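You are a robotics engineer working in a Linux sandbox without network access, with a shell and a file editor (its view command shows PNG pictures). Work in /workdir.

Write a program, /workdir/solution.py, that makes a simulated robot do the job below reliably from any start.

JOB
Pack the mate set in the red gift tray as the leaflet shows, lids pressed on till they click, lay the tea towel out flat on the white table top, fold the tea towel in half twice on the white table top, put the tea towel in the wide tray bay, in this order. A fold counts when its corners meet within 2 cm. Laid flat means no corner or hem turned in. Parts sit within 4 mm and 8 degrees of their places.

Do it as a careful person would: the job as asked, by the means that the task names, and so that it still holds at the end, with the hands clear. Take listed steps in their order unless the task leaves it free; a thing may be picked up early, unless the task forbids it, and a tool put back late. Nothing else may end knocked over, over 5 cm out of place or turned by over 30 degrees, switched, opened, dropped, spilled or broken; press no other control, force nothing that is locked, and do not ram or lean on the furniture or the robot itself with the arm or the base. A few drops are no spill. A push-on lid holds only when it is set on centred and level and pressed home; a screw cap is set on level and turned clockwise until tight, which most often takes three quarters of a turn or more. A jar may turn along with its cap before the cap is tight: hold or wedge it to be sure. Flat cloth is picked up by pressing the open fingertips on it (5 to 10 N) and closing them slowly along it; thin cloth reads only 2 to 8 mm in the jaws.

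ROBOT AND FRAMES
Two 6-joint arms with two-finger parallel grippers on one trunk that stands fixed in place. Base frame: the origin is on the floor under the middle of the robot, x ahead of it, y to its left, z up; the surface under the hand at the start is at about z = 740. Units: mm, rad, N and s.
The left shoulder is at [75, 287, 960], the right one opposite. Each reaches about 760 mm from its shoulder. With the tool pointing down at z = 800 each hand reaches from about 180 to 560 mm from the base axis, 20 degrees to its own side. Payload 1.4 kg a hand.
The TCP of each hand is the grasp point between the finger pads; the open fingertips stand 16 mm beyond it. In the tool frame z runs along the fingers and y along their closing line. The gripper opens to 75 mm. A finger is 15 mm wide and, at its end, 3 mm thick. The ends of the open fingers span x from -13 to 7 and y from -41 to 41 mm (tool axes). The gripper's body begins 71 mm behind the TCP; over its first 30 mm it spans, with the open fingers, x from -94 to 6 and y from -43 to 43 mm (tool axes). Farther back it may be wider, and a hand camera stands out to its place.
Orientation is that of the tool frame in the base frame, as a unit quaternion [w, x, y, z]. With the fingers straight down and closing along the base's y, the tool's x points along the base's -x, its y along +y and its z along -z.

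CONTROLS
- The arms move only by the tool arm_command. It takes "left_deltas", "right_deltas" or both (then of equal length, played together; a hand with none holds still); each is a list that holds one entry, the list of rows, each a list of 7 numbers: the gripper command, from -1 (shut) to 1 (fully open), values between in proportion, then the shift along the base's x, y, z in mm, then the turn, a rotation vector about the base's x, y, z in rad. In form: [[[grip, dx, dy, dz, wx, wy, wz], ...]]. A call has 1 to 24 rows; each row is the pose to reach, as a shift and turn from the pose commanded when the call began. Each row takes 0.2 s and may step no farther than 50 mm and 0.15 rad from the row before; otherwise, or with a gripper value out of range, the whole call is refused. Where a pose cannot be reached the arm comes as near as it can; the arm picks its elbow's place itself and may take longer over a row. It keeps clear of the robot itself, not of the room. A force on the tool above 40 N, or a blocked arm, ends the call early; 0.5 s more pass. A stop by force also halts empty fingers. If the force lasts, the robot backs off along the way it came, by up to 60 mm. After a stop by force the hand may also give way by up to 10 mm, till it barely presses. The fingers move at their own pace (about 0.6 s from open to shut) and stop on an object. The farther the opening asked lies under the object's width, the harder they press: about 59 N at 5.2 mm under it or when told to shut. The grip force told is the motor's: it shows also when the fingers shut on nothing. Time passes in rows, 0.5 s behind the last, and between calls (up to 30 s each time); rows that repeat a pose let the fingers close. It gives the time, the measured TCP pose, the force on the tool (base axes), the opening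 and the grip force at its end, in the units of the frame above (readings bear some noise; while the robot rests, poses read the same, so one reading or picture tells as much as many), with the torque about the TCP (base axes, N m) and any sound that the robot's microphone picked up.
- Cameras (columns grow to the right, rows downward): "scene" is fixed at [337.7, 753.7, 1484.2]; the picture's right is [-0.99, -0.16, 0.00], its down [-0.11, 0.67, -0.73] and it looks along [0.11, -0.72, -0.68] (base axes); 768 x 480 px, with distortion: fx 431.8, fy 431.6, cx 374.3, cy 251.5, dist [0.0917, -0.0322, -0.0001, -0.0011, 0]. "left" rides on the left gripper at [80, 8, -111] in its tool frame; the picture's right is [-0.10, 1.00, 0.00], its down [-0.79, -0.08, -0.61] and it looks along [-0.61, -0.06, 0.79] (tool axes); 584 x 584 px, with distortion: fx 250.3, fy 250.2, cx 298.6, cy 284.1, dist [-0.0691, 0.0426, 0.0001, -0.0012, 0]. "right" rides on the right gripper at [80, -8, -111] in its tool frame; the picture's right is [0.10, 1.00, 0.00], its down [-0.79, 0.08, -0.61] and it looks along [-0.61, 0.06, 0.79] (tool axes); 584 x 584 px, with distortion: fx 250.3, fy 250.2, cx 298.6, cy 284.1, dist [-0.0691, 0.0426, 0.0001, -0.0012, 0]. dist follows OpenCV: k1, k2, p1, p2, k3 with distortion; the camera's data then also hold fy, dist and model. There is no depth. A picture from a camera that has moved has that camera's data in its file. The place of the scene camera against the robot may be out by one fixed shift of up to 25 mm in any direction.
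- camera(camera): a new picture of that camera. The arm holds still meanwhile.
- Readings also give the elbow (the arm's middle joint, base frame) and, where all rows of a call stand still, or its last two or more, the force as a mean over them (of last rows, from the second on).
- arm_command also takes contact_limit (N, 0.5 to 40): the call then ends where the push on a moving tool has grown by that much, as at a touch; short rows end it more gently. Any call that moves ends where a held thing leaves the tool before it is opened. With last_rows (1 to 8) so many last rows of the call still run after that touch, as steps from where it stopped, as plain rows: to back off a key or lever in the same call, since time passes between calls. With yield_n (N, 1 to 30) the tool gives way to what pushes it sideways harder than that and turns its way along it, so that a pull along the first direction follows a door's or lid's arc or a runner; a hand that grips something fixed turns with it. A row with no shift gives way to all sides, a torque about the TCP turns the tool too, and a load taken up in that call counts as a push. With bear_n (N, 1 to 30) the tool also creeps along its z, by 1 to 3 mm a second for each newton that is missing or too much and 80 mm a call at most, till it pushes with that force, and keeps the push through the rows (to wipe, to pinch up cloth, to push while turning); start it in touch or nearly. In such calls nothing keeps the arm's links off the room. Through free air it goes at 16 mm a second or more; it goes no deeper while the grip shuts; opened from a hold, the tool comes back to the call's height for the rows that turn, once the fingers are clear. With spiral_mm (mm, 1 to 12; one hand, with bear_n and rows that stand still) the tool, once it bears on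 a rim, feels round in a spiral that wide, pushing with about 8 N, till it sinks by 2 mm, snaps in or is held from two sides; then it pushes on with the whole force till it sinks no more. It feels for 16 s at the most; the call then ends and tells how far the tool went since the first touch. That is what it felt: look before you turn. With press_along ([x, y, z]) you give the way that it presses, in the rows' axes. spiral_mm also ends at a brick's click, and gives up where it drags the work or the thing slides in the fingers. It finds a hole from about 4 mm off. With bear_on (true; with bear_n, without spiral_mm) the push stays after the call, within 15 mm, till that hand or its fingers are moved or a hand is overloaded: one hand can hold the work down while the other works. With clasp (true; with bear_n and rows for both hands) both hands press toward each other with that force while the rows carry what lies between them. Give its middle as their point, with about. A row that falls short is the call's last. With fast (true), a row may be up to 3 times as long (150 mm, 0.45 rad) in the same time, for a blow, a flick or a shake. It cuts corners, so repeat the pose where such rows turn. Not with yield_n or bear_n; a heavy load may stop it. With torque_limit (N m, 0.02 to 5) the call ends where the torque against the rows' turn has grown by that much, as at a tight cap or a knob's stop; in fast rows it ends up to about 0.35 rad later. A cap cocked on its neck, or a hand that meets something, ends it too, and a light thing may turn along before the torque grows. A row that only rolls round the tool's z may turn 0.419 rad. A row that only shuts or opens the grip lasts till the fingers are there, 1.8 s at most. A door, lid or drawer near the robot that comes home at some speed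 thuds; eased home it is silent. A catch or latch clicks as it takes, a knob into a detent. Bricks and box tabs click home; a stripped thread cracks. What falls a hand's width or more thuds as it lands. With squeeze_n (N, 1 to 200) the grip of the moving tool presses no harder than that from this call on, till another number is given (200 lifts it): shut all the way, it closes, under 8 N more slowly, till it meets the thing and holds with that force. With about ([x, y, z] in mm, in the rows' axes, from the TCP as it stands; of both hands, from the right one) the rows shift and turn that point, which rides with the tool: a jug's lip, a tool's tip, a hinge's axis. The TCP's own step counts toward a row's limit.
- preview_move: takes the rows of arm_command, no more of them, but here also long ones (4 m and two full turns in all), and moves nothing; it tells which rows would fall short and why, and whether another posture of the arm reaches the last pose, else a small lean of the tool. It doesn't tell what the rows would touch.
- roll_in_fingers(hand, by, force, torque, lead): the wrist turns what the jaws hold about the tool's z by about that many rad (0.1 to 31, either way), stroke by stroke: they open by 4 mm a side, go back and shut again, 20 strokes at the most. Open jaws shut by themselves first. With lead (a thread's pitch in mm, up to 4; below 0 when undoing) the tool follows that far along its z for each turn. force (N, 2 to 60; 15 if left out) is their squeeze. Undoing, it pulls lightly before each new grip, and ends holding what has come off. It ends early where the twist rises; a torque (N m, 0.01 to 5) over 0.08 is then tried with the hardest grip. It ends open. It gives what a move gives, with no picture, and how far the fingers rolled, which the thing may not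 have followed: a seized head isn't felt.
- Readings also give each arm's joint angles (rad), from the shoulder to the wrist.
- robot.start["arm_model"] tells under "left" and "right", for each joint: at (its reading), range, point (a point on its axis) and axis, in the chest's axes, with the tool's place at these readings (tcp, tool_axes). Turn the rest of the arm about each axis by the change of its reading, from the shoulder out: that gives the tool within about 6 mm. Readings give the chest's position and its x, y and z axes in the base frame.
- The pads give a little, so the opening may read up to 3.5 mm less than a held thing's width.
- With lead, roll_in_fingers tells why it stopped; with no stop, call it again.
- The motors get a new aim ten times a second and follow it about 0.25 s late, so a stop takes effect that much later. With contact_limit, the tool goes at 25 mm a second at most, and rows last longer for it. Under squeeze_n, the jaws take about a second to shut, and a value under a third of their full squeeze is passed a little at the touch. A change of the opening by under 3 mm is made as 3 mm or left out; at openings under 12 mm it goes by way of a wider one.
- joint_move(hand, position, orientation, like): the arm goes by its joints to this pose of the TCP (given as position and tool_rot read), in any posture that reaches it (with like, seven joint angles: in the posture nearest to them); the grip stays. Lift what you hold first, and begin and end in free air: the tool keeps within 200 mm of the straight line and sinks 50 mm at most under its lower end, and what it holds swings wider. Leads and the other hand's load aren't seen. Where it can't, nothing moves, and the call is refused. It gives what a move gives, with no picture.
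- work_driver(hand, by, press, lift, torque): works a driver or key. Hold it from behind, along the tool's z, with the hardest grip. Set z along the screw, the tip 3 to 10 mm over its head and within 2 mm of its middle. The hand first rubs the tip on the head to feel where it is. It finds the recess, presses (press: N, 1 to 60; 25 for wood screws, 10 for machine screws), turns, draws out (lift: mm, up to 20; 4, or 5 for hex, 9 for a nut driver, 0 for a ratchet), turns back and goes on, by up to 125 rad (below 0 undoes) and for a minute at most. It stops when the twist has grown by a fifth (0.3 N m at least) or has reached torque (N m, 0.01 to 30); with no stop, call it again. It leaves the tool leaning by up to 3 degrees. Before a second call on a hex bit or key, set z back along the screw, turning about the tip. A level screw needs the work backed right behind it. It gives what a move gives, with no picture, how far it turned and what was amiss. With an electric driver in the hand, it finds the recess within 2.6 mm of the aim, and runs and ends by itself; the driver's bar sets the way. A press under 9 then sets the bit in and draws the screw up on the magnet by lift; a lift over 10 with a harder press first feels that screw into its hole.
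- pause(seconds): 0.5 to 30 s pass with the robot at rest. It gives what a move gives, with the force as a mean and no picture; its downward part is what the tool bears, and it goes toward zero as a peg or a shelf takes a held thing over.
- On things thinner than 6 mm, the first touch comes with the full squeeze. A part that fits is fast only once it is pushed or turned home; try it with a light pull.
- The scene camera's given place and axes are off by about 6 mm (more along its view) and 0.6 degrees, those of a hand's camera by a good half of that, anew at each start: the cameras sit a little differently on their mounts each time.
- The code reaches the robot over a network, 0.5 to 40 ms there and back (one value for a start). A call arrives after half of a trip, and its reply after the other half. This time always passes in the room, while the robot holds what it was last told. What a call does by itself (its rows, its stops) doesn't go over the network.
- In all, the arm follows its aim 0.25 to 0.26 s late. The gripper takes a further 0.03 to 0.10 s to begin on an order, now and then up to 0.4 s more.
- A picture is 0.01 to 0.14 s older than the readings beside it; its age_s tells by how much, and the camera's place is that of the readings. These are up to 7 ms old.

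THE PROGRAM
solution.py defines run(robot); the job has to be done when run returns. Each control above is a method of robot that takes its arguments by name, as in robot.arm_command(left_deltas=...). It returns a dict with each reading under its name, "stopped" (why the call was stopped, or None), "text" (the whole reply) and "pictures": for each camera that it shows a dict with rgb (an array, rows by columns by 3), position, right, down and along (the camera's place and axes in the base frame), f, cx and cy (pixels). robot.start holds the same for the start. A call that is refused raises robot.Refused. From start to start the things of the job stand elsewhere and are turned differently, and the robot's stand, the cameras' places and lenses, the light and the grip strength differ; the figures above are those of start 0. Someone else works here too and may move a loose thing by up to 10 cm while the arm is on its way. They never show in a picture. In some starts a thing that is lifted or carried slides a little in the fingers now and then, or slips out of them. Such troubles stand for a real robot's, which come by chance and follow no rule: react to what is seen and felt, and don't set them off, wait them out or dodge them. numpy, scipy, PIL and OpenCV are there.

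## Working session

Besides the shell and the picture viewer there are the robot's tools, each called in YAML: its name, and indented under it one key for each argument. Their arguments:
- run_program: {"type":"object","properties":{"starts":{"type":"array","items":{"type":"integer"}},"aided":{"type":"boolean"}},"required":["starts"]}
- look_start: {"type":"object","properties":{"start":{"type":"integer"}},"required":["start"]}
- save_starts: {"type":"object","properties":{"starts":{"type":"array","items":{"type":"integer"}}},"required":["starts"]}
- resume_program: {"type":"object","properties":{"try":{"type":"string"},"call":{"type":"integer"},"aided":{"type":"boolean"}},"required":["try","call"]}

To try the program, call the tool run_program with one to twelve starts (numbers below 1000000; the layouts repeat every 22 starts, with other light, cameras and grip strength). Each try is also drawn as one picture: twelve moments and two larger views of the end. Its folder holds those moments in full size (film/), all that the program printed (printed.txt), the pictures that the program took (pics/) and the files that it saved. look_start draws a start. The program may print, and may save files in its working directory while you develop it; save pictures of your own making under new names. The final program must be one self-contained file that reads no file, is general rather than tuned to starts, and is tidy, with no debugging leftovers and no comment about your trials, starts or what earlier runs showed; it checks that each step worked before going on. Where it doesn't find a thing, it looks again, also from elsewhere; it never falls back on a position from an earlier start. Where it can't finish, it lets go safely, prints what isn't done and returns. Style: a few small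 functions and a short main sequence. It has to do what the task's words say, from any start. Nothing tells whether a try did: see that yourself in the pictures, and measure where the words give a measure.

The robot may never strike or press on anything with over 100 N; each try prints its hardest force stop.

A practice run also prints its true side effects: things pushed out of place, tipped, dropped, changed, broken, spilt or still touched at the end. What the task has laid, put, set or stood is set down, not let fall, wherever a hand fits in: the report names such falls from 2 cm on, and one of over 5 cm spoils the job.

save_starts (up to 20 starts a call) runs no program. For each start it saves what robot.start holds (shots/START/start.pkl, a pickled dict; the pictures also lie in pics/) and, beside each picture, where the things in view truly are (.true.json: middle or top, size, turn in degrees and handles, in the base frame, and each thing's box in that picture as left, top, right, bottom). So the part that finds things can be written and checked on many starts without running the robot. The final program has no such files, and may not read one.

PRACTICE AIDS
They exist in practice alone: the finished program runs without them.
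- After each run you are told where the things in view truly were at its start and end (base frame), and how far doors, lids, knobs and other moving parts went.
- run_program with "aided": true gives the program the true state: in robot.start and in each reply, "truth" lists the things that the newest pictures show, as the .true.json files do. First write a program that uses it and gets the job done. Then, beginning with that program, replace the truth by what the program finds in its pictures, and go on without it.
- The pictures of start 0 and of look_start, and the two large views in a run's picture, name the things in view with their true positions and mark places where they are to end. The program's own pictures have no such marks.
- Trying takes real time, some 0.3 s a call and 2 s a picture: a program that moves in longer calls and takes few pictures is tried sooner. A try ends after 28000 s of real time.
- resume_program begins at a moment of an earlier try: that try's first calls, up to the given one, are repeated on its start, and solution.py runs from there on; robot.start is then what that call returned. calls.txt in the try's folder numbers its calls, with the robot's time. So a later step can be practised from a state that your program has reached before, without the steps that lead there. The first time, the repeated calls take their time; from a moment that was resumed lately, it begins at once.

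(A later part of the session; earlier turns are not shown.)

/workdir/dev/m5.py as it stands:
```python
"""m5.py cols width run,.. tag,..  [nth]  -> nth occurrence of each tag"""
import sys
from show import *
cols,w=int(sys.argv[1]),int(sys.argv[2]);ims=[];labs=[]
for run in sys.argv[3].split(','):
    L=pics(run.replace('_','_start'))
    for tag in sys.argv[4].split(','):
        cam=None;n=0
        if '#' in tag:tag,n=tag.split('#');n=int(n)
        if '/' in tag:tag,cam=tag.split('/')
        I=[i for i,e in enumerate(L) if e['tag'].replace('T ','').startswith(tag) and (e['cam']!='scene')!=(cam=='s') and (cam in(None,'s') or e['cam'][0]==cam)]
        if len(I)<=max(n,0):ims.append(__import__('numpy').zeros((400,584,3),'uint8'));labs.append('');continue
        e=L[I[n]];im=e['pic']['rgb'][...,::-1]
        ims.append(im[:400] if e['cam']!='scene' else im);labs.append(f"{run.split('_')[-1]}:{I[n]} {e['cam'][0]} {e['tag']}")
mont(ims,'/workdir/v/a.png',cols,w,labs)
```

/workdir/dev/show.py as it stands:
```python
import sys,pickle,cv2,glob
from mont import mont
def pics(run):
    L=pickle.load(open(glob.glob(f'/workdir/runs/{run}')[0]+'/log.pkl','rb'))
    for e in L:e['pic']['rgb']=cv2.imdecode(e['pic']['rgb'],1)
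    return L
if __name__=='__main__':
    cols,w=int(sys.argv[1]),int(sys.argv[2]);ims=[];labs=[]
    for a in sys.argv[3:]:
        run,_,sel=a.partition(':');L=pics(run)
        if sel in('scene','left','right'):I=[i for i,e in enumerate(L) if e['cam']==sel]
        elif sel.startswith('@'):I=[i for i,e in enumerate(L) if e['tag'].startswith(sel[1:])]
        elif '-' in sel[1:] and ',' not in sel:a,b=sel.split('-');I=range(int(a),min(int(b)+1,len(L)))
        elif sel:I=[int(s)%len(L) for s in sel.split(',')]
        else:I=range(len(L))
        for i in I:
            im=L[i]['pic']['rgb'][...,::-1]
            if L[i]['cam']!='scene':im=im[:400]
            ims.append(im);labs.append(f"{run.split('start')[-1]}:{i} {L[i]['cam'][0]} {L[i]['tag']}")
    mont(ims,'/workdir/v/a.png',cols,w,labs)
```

```bash
cd /workdir; sed -n 108,145p src/fold_v3.py; for f in $(grep -a -l -E 'MID3|scoop' runs/*/log.txt); do echo "$f"; grep -a -E '^(MID3|RESULT (fold2|pinched|bay|scoop))' $f | cut -c1-150; done | head -90
```

```text
def scoop(bench, corner):
    """Slides one finger under the crease of the folded towel and grips it. Tells whether that worked."""
    arm, lean = bench.right, np.radians(30)
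    corner = aim(bench, arm, corner, [HALF[0] - 70, HALF[1] / 2, 0], 85, CLOTH + 8)
    inward = -corner[1][:, 0]
    frame = turn(np.cross(inward, UP) * lean) @ facing(heading(inward) + 90)
    low = tip_at(placed(corner, [HALF[0] - 20, HALF[1] / 2, 0]), frame)[0] + (22 * np.sin(lean) + 1) * UP

    def rows(way):
        return {arm: [(low + ahead * inward + z * UP, frame) for ahead, z in way]}

    arm.gap = 44
    travel(rows([(-20, 70), (-25, 12)]), 30, 4)
    play(rows([(-25, 3), (-22, 0), (-15, 0), (-5, 0), (5, 0), (12, 0), (12, 0)]), pushes=[0, 1, 1, 1, 1, 1, 1])
    TAG[0] = 'T scooped'; View(arm)  #D
    gaps = np.r_[np.linspace(40, 12, 6), [0] * 5]
    play(rows([(12 - shut * np.cos(lean) / 4, -shut * np.sin(lean) * 0.4) for shut in 44 - np.maximum(gaps, 12)]), {arm: gaps})
    fingers({arm: 0})
    say('MID3', arm.opening, arm.grip); View(arm); say('RESULT pinched', rel())  #D
    return has_cloth(arm)


def lay_in_bay(bench):
    """Lifts the folded towel by its crease and draws it down into the bay."""
    arm, bay = bench.right, placed(bench.tray, BAY)
    start, upright = tips(arm), {arm: facing(90)}
    sweep({arm: [start + [25, 0, 60]]}, {arm: arm.frame}, 20)
    sweep({arm: [start + [120, 0, 200], start + [130, -20, 275]]}, upright, 20)
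    way = [[bay[0] + 112 - distance, bay[1], TABLE + 8 + height] for distance, height in taut_way(215, 20)]
    sweep({arm: [[380, bay[1] + 60, 1030], at(way[0], 1030), way[0], way[0]]}, upright, 20)
    scene('bay hang'); say('RESULT bayhang', rel())  #D
    sweep({arm: way[1:4]}, upright, 15)
    sweep({arm: way[4:]}, {arm: about(1, np.radians(20)) @ upright[arm]}, 15)
    fingers({arm: 36})
    release([arm], 36)
    TAG[0] = 'T bay'; look_down(bench, arm, bay, facing(0), 230); say('RESULT bay', rel(), TRUTH['tea towel']['top_z'], corners().mean(0) + bench.d - bay)  #D
runs/018_start2/log.txt
RESULT fold2 [ 55. -86.  -5.] [ -8. 121.   2.] [33. 13. -2.] [-30. 220.   5.] 797.0
MID3 S 0.0 0.1
RESULT pinched [[  28.2   16.    -1.8]
RESULT bay [ 55. -85.  -5.] [ -8. 121.   2.] [33. 14. -2.] [-30. 220.   5.] 797.0 [ 94.7 412.   -2.2]
runs/018_start4/log.txt
RESULT fold2 [-73.  34. -15.] [ 6. 34.  4.] [-53. 471.  -4.] [ 26. 471.  15.] 765.0
MID3 B 12.2 10.1
RESULT pinched [[ -31.2  248.5   -4.8]
RESULT bay [-28. -43. -10.] [-83.  26.   0.] [195. 193.  -4.] [140. 262.   6.] 808.0 [105.5 127.8   1.5]
runs/018_start8/log.txt
RESULT fold2 [ 4. 13.  5.] [ -2. -34.   0.] [ 2. 31. 29.] [ -4. -16.  24.] 779.0
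MID3 S 5.1 8.0
RESULT pinched [[  0.5   5.2  13.8]
RESULT bay [ 0. 18. -7.] [50. 26.  0.] [-65. -24.  12.] [-15. -16.  19.] 794.0 [-104.3   15.     8.8]
runs/020_start11/log.txt
RESULT fold2 [ 49. -12.  -4.] [-35. -30.   0.] [96. 21.  0.] [12.  3.  4.] 779.0
MID3 45.0 0.1
RESULT pinched [[52, 0, -1], [-44, -21, -1], [-10, 9, -1], [2, 12, 3]]
RESULT bayhang [[6, 40, 12], [-4, -41, 0], [-2, -7, -7], [0, 7, -4]]
RESULT bay [[6, 53, 0], [8, -47, 0], [-6, -12, 0], [-8, 5, 0]] 795.0 [-94.1   2.8   1. ]
runs/020_start4/log.txt
RESULT fold2 [ 66. -29.  -9.] [-83.  84.  17.] [ 58.  15. -15.] [-91. 128.  11.] 800.0
MID3 3.1 6.9
RESULT pinched [[28, 17, -5], [-32, 7, 10], [46, -80, -7], [-42, 56, 3]]
RESULT bayhang [[-18, 15, 12], [10, -49, 12], [25, 27, -12], [-17, 7, -12]]
RESULT bay [[-4, 33, -2], [12, -50, 9], [20, 15, -3], [-28, 2, -3]] 803.0 [-80.1 -15.    4.2]
runs/020_start6/log.txt
RESULT fold2 [ 35. -41.  -3.] [35. 68.  7.] [-44.  84.   8.] [-44. 193.  18.] 781.0
MID3 1.8 58.4
RESULT pinched [[-4, 48, 6], [40, -35, -4], [4, -103, -10], [-40, 89, 9]]
RESULT bayhang [[-50, 31, 20], [0, -2, -2], [83, 17, -9], [-33, -46, -9]]
RESULT bay [[-18, 21, 12], [10, 10, 7], [63, 18, -9], [-54, -50, -9]] 788.0 [-73.3  47.8  10.2]
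runs/024_start4/log.txt
RESULT fold2 [-4. 63.  0.] [11. 72. -4.] [-97. -26.  -4.] [-82. -17.  -8.] 790.0
MID3 0.0 38.3
RESULT pinched [[-47, 21, -3], [50, 47, 1], [39, -25, 5], [-43, -42, -3]]
RESULT bayhang [[-47, 21, -3], [50, 47, 1], [39, -25, 5], [-43, -42, -3]]
RESULT bay [[-47, 21, -3], [50, 47, 1], [39, -25, 5], [-43, -42, -3]] 790.0 [177.1 194.3  -1. ]
runs/024_start5/log.txt
RESULT fold2 [-122.  133.  -29.] [-65. -23.  -3.] [-100.  153.    0.] [-43.  -3.  26.] 796.0
MID3 0.0 38.5
RESULT pinched [[-97, 104, -8], [3, -49, -8], [68, -26, -5], [25, -29, 21]]
RESULT bayhang [[-97, 104, -8], [3, -49, -8], [68, -26, -5], [25, -29, 21]]
RESULT bay [[-97, 104, -8], [3, -49, -8], [68, -26, -5], [25, -29, 21]] 796.0 [139.7 234.    4. ]
runs/024_start7/log.txt
RESULT fold2 [ 0.  2. -1.] [14.  2. -9.] [-191.  422.    2.] [-177.  422.   -6.] 758.0
MID3 0.0 41.9
RESULT pinched [[-92, 212, -2], [99, -210, -4], [85, -212, 6], [-92, 210, 0]]
RESULT bayhang [[-92, 212, -2], [99, -210, -4], [85, -212, 6], [-92, 210, 0]]
RESULT bay [[-92, 212, -2], [99, -210, -4], [85, -212, 6], [-92, 210, 0]] 758.0 [  7.9 336.   -0.5]
runs/036_start2/log.txt
MID3 4.0 6.9
RESULT pinched [[-27, 18, 0], [46, 38, 0], [13, -44, 0], [-32, -14, 0]]
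RESULT bayhang [[7, 16, 10], [26, 16, -22], [-9, -21, -3], [-24, -10, 14]]
RESULT bay [[3, 14, 2], [-14, 39, -4], [7, -34, -4], [5, -20, 5]] 777.0 [-77.6 -66.2   4.8]
runs/036_start4/log.txt
MID3 3.8 14.4
RESULT pinched [[6, 20, 0], [19, 25, 0], [1, -31, 1], [-25, -14, 0]]
RESULT bayhang [[-10, 4, -4], [2, 22, -6], [18, -17, 0], [-11, -8, 10]]
RESULT bay [[-11, 8, 0], [-9, 29, 0], [20, -23, 0], [0, -13, 1]] 784.0 [-79.6 -52.7   1.2]
runs/036_start7/log.txt
MID3 7.3 27.6
RESULT pinched [[-6, 26, -1], [52, 54, -1], [-3, -70, 0], [-43, -10, 1]]
RESULT bayhang [[-24, 58, -11], [29, 37, -11], [27, -71, -11], [-33, -23, 33]]
RESULT bay [[-32, 49, 1], [15, 45, -2], [29, -65, -2], [-12, -30, 3]] 812.0 [-53.5  19.8   3. ]
runs/037_start11/log.txt
runs/037_start2/log.txt
RESULT fold2 03:[37,24,12] 12:[102,24,-4] 32:[118,135,3] max 223 778.0 0.29
RESULT bayhang 03:[31,78,-7] 12:[-28,83,-22] 32:[-108,59,-117] max 200
RESULT baylaid 03:[14,83,-19] 12:[-38,75,4] 32:[-172,32,35] max 196
RESULT bay 03:[13,84,-17] 12:[-26,98,-2] 32:[-175,47,31] max 209 790.0 [ 51.  -12.   13.8]
runs/038_start10/log.txt
RESULT fold2 03:[14,0,20] 12:[-2,1,-1] 32:[-7,-17,-1] max 28 777.0 0.26
RESULT bayhang 03:[-11,-47,55] 12:[6,32,0] 32:[-26,-230,135] max 365
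RESULT baylaid 03:[41,-27,0] 12:[6,32,0] 32:[93,-219,5] max 306
RESULT bay 03:[45,-33,0] 12:[6,32,0] 32:[93,-219,5] max 313 793.0 [ -5.6 100.3  -1.5]
runs/038_start3/log.txt
RESULT fold2 03:[1,84,19] 12:[-34,-18,-2] 32:[24,-38,20] max 96 782.0 0.28
runs/038_start46/log.txt
RESULT fold2 03:[-89,239,-30] 12:[19,-3,0] 32:[24,3,31] max 259 793.0 0.31
RESULT bayhang 03:[41,93,-191] 12:[15,-22,0] 32:[-45,-314,202] max 376
RESULT baylaid 03:[-152,89,-6] 12:[15,-22,0] 32:[156,-311,11] max 348
RESULT bay 03:[-147,91,0] 12:[15,-22,0] 32:[150,-313,5] max 347 796.0 [-16.6 117.8  -1.5]
runs/038_start48/log.txt
RESULT fold2 03:[-12,-17,12] 12:[-6,4,-1] 32:[-5,-15,13] max 46 781.0 0.26
RESULT bayhang 03:[-34,20,-2] 12:[31,44,0] 32:[-34,-185,246] max 342
RESULT baylaid 03:[-10,-22,6] 12:[30,45,-1] 32:[194,-178,39] max 293
RESULT bay 03:[-11,-13,25] 12:[31,45,-1] 32:[205,-190,4] max 298 794.0 [25.7 65.   5. ]
runs/038_start5/log.txt
```

```bash
cd /workdir/dev; python3 m5.py 4 450 053_73,053_37,053_50,053_16 "fold1 aim/r,fold1 aim/l,fold1 check,fold1 check#1"
```

```text
(no output)
```

View /workdir/v/a.png

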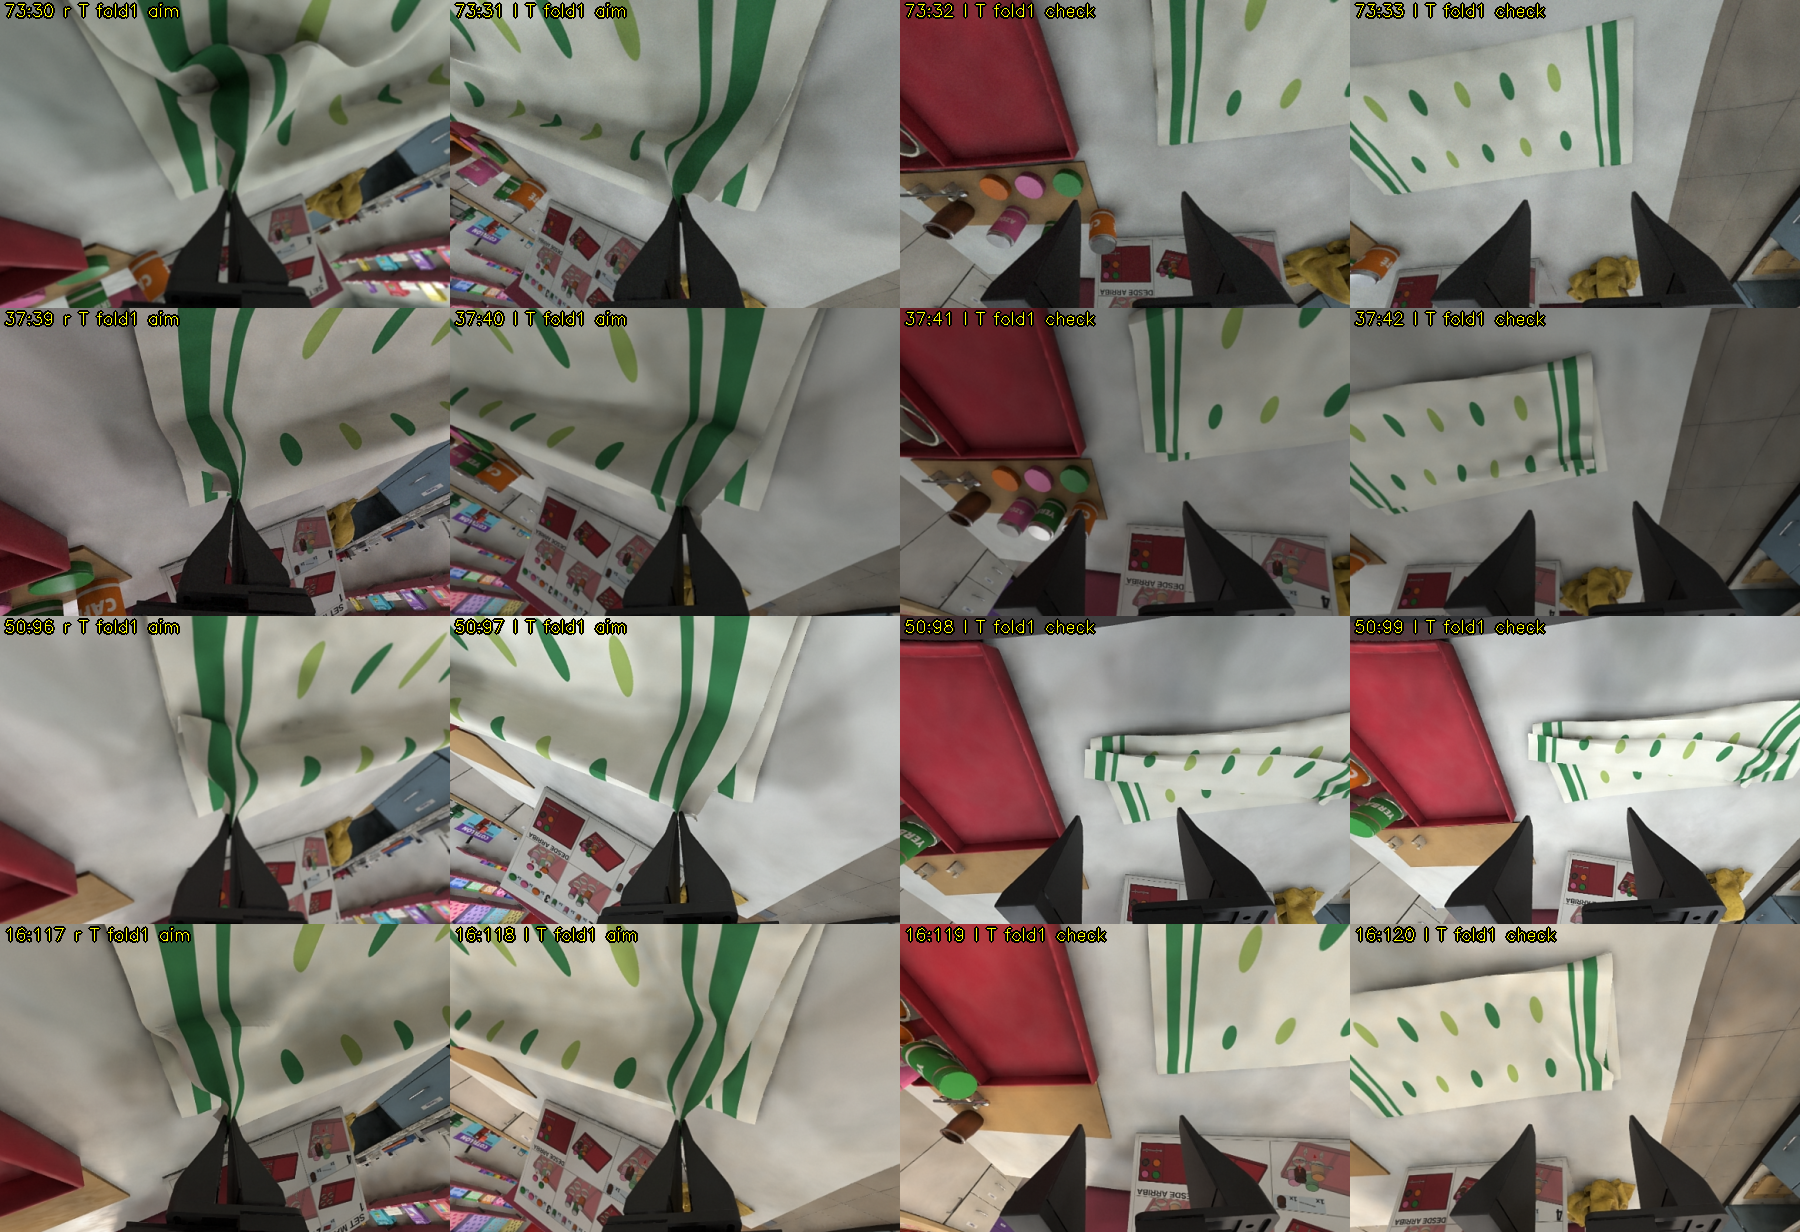

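```bash
cd /workdir; wc -l src/*.py 2>/dev/null | tail -60; cat build.py; cat src/core.py
```

```text
    74 src/fold_v2.py
   145 src/fold_v3.py
   153 src/fold_v4.py
   152 src/fold_v5.py
   124 src/fold_v6.py
   189 src/fold_v7.py
   214 src/fold_v8.py
   422 src/hands.py
   210 src/hands_old.py
   309 src/hands_v2.py
   380 src/hands_v3.py
   378 src/hands_v4.py
   370 src/hands_v5.py
   386 src/hands_v6.py
   386 src/hands_v7.py
   420 src/hands_v8.py
    33 src/main.py
   367 src/pack.py
   318 src/pack_v8.py
   130 src/parts.py
    47 src/prim.py
    16 src/state.py
   163 src/towel.py
    89 src/towel_v2.py
   154 src/towel_v8.py
   127 src/tray.py
   138 src/vision.py
    52 src/x1.py
    67 src/x10.py
    45 src/x11.py
    24 src/x12.py
    39 src/x13.py
    23 src/x14.py
    28 src/x15.py
     6 src/x16.py
     8 src/x17.py
     6 src/x18.py
     4 src/x19.py
    70 src/x2.py
     4 src/x20.py
     8 src/x21.py
    27 src/x22.py
    35 src/x23.py
    24 src/x24.py
    27 src/x25.py
    37 src/x26.py
     6 src/x27.py
     5 src/x28.py
     6 src/x29.py
    18 src/x3.py
     3 src/x30.py
     6 src/x31.py
    18 src/x32.py
    14 src/x4.py
    67 src/x5.py
    65 src/x6.py
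    43 src/x7.py
    46 src/x8.py
    29 src/x9.py
  7428 total
import sys
parts=sys.argv[1:]
src=''.join(open(f'src/{p}.py').read() for p in parts)
compile(src,'solution.py','exec')
open('solution.py','w').write(src)
"""Packs the mate set in the gift tray, then spreads, folds and packs the tea towel."""
from collections import namedtuple
from contextlib import suppress
from itertools import product

import cv2
import numpy as np
from scipy.cluster.hierarchy import fclusterdata
from scipy.interpolate import CubicSpline
from scipy.ndimage import map_coordinates
from scipy.optimize import least_squares
from scipy.spatial.distance import cdist, pdist
from scipy.spatial.transform import Rotation

TABLE = 740.0
UP = np.array([0.0, 0.0, 1.0])
DOWN = np.diag([-1.0, 1.0, -1.0])


class Trouble(Exception):
    """A step could not be done."""


# ---------------------------------------------------------------- geometry

def turn(rotvec):
    return cv2.Rodrigues(np.asarray(rotvec, float))[0]


def turn_vector(matrix):
    return Rotation.from_matrix(matrix).as_rotvec()


def about(axis, angle):
    return turn(np.eye(3)[axis] * angle)


def unit(v):
    v = np.asarray(v, float)
    return v / (np.linalg.norm(v, axis=-1, keepdims=True) + 1e-9)


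def length(v):
    return np.linalg.norm(v, axis=-1)


def at(point, z):
    return np.array([point[0], point[1], z], float)


def heading(v):
    return np.degrees(np.arctan2(v[1], v[0]))


def toward(degrees):
    return np.array([np.cos(np.radians(degrees)), np.sin(np.radians(degrees)), 0.0])


def wrap(degrees, period=360):
    return (degrees + period / 2) % period - period / 2


def placed(pose, points):
    """Points of a thing's own frame, for the thing at this pose. A pose is a point and a frame."""
    return pose[0] + np.asarray(points, float) @ pose[1].T


def joined(first, second):
    return placed(first, second[0]), first[1] @ second[1]


def undone(pose):
    return -pose[0] @ pose[1], pose[1].T


def camera_pose(picture):
    left, _, right = np.linalg.svd(np.transpose([picture["right"], picture["down"], picture["along"]]))
    return np.array(picture["position"], float), left @ right


def facing(yaw, tilt=0.0):
    """Fingers down, camera looking toward `yaw`, fingertips swung forward by `tilt` degrees."""
    return about(2, np.radians(yaw)) @ about(1, -np.radians(tilt)) @ DOWN


# ---------------------------------------------------------------- arms

JOINT_LOW = np.array([-2.4, -1.35, 0.62, -1.45, -1.4, -1.96])
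JOINT_HIGH = np.array([2.4, 1.95, 2.75, 1.45, 1.4, 1.96])
STIFFNESS = np.array([50.0, 75, 80, 10, 5, 5]) * 1000  # N mm per rad
LEANS = sorted(product(range(-48, 100, 3), range(-30, 31, 10), range(-90, 91, 15)), key=lambda angles: np.abs(angles) @ [1, 1.4, 2.5])
HAND_BALLS = np.array([(x, side * y, z, radius) for side in (1, -1) for x, y, z, radius in (
    (4, 35, 12, 4), (-4, 35, 12, 4), (2, 37, -3, 4), (-14, 37, -3, 4), (0, 40, -22, 7), (-26, 40, -22, 7),
    (-4, 46, -42, 10), (-38, 46, -42, 10), (-58, 52, -54, 12), (-82, 56, -64, 14), (-10, 30, -84, 17), (-45, 30, -84, 17),
    (-80, 30, -84, 17), (-20, 50, -115, 25), (-70, 50, -115, 25), (80, 14, -120, 28), (35, 0, -125, 25), (60, 0, -70, 6), (42, 0, -35, 6))])


def forward(q):
    """Pose of the TCP, from the foot of the arm, at the joint angles q."""
    frame = about(2, q[0])
    point = frame @ [20, 0, 0]
    for angle, link in ((q[1], [0, 0, 264]), (q[2] - np.pi / 2, [245, 0, 60]), (q[3] - np.pi / 2, [0, 0, -74])):
        frame = frame @ about(1, angle)
        point = point + frame @ link
    frame = frame @ about(0, q[4]) @ about(2, -q[5])
    return point + frame @ [-44, 0, -166], frame @ DOWN


def inverse(point, frame):
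    """Joint angles for a pose of the TCP; beyond its reach the arm is taken as stretched."""
    wrist = point - frame @ [44, 0, 166]
    swing = np.arctan2(wrist[1], wrist[0])
    local = about(2, -swing) @ frame
    pitch = np.arctan2(local[0, 2], -local[2, 2])
    out = np.hypot(wrist[0], wrist[1]) - 20 - 74 * np.sin(pitch)
    up = wrist[2] + 74 * np.cos(pitch)
    upper, fore = 264, np.hypot(245, 60)
    bend = np.arccos(np.clip((out ** 2 + up ** 2 - upper ** 2 - fore ** 2) / (2 * upper * fore), -1, 1))
    shoulder = np.arctan2(out, up) - np.arctan2(fore * np.sin(bend), upper + fore * np.cos(bend))
    elbow = bend + np.arctan2(60, 245)
    return np.array([swing, shoulder, elbow, np.pi - pitch - shoulder - elbow,
                     np.arcsin(np.clip(local[1, 2], -1, 1)), np.arctan2(local[1, 0], local[1, 1])])


def friction(q):
    """How far each joint stays behind its command."""
    return np.radians([0.22, max(0.52, 0.0018 * (length(forward(q)[0][:2]) - 40)), 0.48, 0.43, 0.33, 0.33])


def give(q):
    """How far each joint gives way to a push of 1 N from below."""
    return np.array([forward(q + step)[0][2] - forward(q)[0][2] for step in np.eye(6) * 0.001]) * 1000 / STIFFNESS


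def off_base(pose):
    """How far the hand stays from the robot's base plate, which overhangs the table."""
    x, y, z = placed(pose, HAND_BALLS[:, :3]).T
    return (length(np.maximum(np.c_[x - 163, np.abs(y) - 475, np.abs(z - 877) - 42], 0)) - HAND_BALLS[:, 3]).min()


class Arm:
    """One arm. Its poses are true ones: the readings, corrected by what its camera has seen."""

    def __init__(self, robot, name):
        self.robot, self.name = robot, name
        self.side = 1 if name == "left" else -1
        self.foot = np.array([60.0, 300.0 * self.side, 960.0])
        self.errors = np.zeros(12)  # joint offsets, shift of the foot, turn of the camera
        self.lens_shift = np.zeros(3)
        self.white = np.full(3, 190.0)
        self.lag = self.lead = self.strain = np.zeros(6)
        self.clicks = 0
        self.read(robot.start)
        self.gap = self.opening
        self.mount = joined(undone(self.pose()), camera_pose(robot.start["pictures"][name]))

    def read(self, reply):
        w, x, y, z = reply[self.name + "_tool_rot"]
        self.q = inverse(reply[self.name + "_position"] - self.foot, Rotation.from_quat([x, y, z, w]).as_matrix())
        self.opening, self.grip = reply[self.name + "_opening"], reply[self.name + "_grasp_force"]
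        self.time = reply["time_s"]
        self.force = np.array(reply[self.name + "_wrist_force"], float)  #D

    def pose(self, q=None, errors=None):
        errors = self.errors if errors is None else errors
        point, frame = forward((self.q if q is None else q) + errors[:6])
        return point + self.foot + errors[6:9], frame

    def eye(self, q=None, errors=None):
        """The true pose of the hand's camera."""
        errors = self.errors if errors is None else errors
        return joined(self.pose(q, errors), (self.mount[0] + self.lens_shift, self.mount[1] @ turn(errors[9:])))

    @property
    def point(self):
        return self.pose()[0]

    @property
    def frame(self):
        return self.pose()[1]

    def joints(self, point, frame):
        return inverse(point - self.foot - self.errors[6:9], frame) - self.errors[:6]

    def reaches(self, point, frame, margin=0.0):
        q = self.joints(point, frame)
        return bool(np.all(q > JOINT_LOW + margin) and np.all(q < JOINT_HIGH - margin))

    def bearing(self, point):
        return heading(np.asarray(point)[:2] - self.foot[:2])

    def leaned(self, point, frame):
        """The frame, swung outward, sideways or round just far enough for the arm to reach the point."""
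        axes = np.radians([toward(self.bearing(point) - 90), toward(self.bearing(point))])
        for least, (*lean, spin) in product((0, -15), LEANS):
            swung = turn(lean @ axes) @ about(2, np.radians(spin)) @ frame
            if self.reaches(point, swung) and off_base((point, swung)) > least:
                return swung
        raise Trouble(f"the {self.name} hand cannot reach {np.round(point)}")

    def commands(self, poses, pushes):
        """Joint angles to command for these true poses and downward pushes, each joint led by its friction."""
        q, lag, result = self.q + self.strain, self.lag - self.strain, []
        for pose, push in zip(poses, pushes):
            goal = self.joints(*pose)
            self.strain = -push * give(goal) if push else np.zeros(6)
            lag = np.clip(lag + 8 * (goal + self.strain - q), -friction(goal), friction(goal))
            q = goal + self.strain
            result.append(q + lag)
        self.lead = lag
        return result

    def follow(self, reply, command, touching):
        """Takes in a reply and keeps track of how far the command leads each joint."""
        self.read(reply)
        self.clicks += "snap" in reply["text"]
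        self.lag, band = command - self.q, friction(self.q)
        if reply["stopped"] or f"{self.name} hand out of reach" in reply["text"] or not touching:
            self.lag = np.where(np.abs(self.lead) > 0.95 * band, self.lead, np.clip(self.lag, -band, band))
            self.strain = np.zeros(6)


def tip_at(point, frame):
    """The hand's pose with its fingertips at this point."""
    return point - frame @ [7 * np.clip(-12 * frame[2, 0], -1, 1), 0, 16], frame


def tips(arm):
    return 2 * arm.point - tip_at(arm.point, arm.frame)[0]


def between(start, end, share):
    """The pose that lies this share of the way from one pose to another."""
    return (start[0] + (end[0] - start[0]) * share,
            turn(turn_vector(end[1] @ start[1].T) * share) @ start[1])


def in_rows(paths, step):
    """Cuts paths of equally many poses into rows that are no longer than `step`."""
    here = {arm: arm.pose() for arm in paths}
    rows = {arm: [] for arm in paths}
    for index in range(len(next(iter(paths.values())))):
        count = max(max(length(path[index][0] - here[arm][0]) / step,
                        length(turn_vector(path[index][1] @ here[arm][1].T)) / 0.1) for arm, path in paths.items())
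        count = max(1, int(np.ceil(count)))
        for arm, path in paths.items():
            for k in range(1, count + 1):
                point, frame = between(here[arm], path[index], k / count)
                rows[arm].append((point, frame if arm.reaches(point, frame, -0.05) else arm.leaned(point, frame)))
            here[arm] = path[index]
    return rows


def play(rows, gaps=None, pushes=None, **options):
    """Sends rows of true poses, optionally with finger gaps and downward pushes, in as many calls as it takes."""
    count = len(next(iter(rows.values())))
    touching, pushes = pushes is not None, np.zeros(count) + (0 if pushes is None else pushes)
    for first in range(0, count, 24):
        deltas, last = {}, {}
        for arm, poses in rows.items():
            origin = previous = forward(arm.q + arm.lag)
            deltas[arm.name + "_deltas"] = [lines := []]
            for k, command in enumerate(arm.commands(poses[first:first + 24], pushes[first:])):
                pose = forward(command)
                size = max(length(pose[0] - previous[0]) / 49, length(turn_vector(pose[1] @ previous[1].T)) / 0.145)
                previous = pose = between(previous, pose, 1 / max(size / (3 if options.get("fast") else 1), 1))
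                arm.gap = gaps[arm][first + k] if gaps and arm in gaps else arm.gap
                lines.append([float(v) for v in (np.clip(arm.gap / 37.5 - 1, -1, 1), *(pose[0] - origin[0]),
                                                 *turn_vector(pose[1] @ origin[1].T))])
            last[arm] = inverse(*previous)
        reply = arm.robot.arm_command(**deltas, **options)
        for arm in rows:
            arm.follow(reply, last[arm], touching)
        note(reply, rows, first, options)  #D
        if reply["stopped"]:
            break
    return reply


def travel(paths, step=35.0, within=8.0, **options):
    """Moves one or both hands along their paths, and makes up for a miss at the end."""
    for _ in range(4):
        reply = play({arm: rows + rows[-1:] for arm, rows in in_rows(paths, step).items()}, **options)
        paths = {arm: path[-1:] for arm, path in paths.items()}
        if reply["stopped"] or all(length(arm.point - path[0][0]) < within for arm, path in paths.items()):
            break
    return reply


def move(arm, point, frame=None, **options):
    return travel({arm: [(np.asarray(point, float), arm.frame if frame is None else frame)]}, **options)


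def fingers(gaps, rows=3, **options):
    """Takes the fingers of one or both hands to these gaps while the hands hold still."""
    return play({arm: [arm.pose()] * (rows + 1) for arm in gaps},
                {arm: [*np.linspace(arm.gap, gap, rows + 1)[1:], gap] for arm, gap in gaps.items()}, **options)


def ease(*arms):
    """Takes the push off hands that press on something."""
    return play({arm: [arm.pose()] * 4 for arm in arms}, pushes=0)


def park(arm):
    move(arm, np.array([330, 500 * arm.side, 990.0]), facing(15 * arm.side, 5), step=45, within=50)
```

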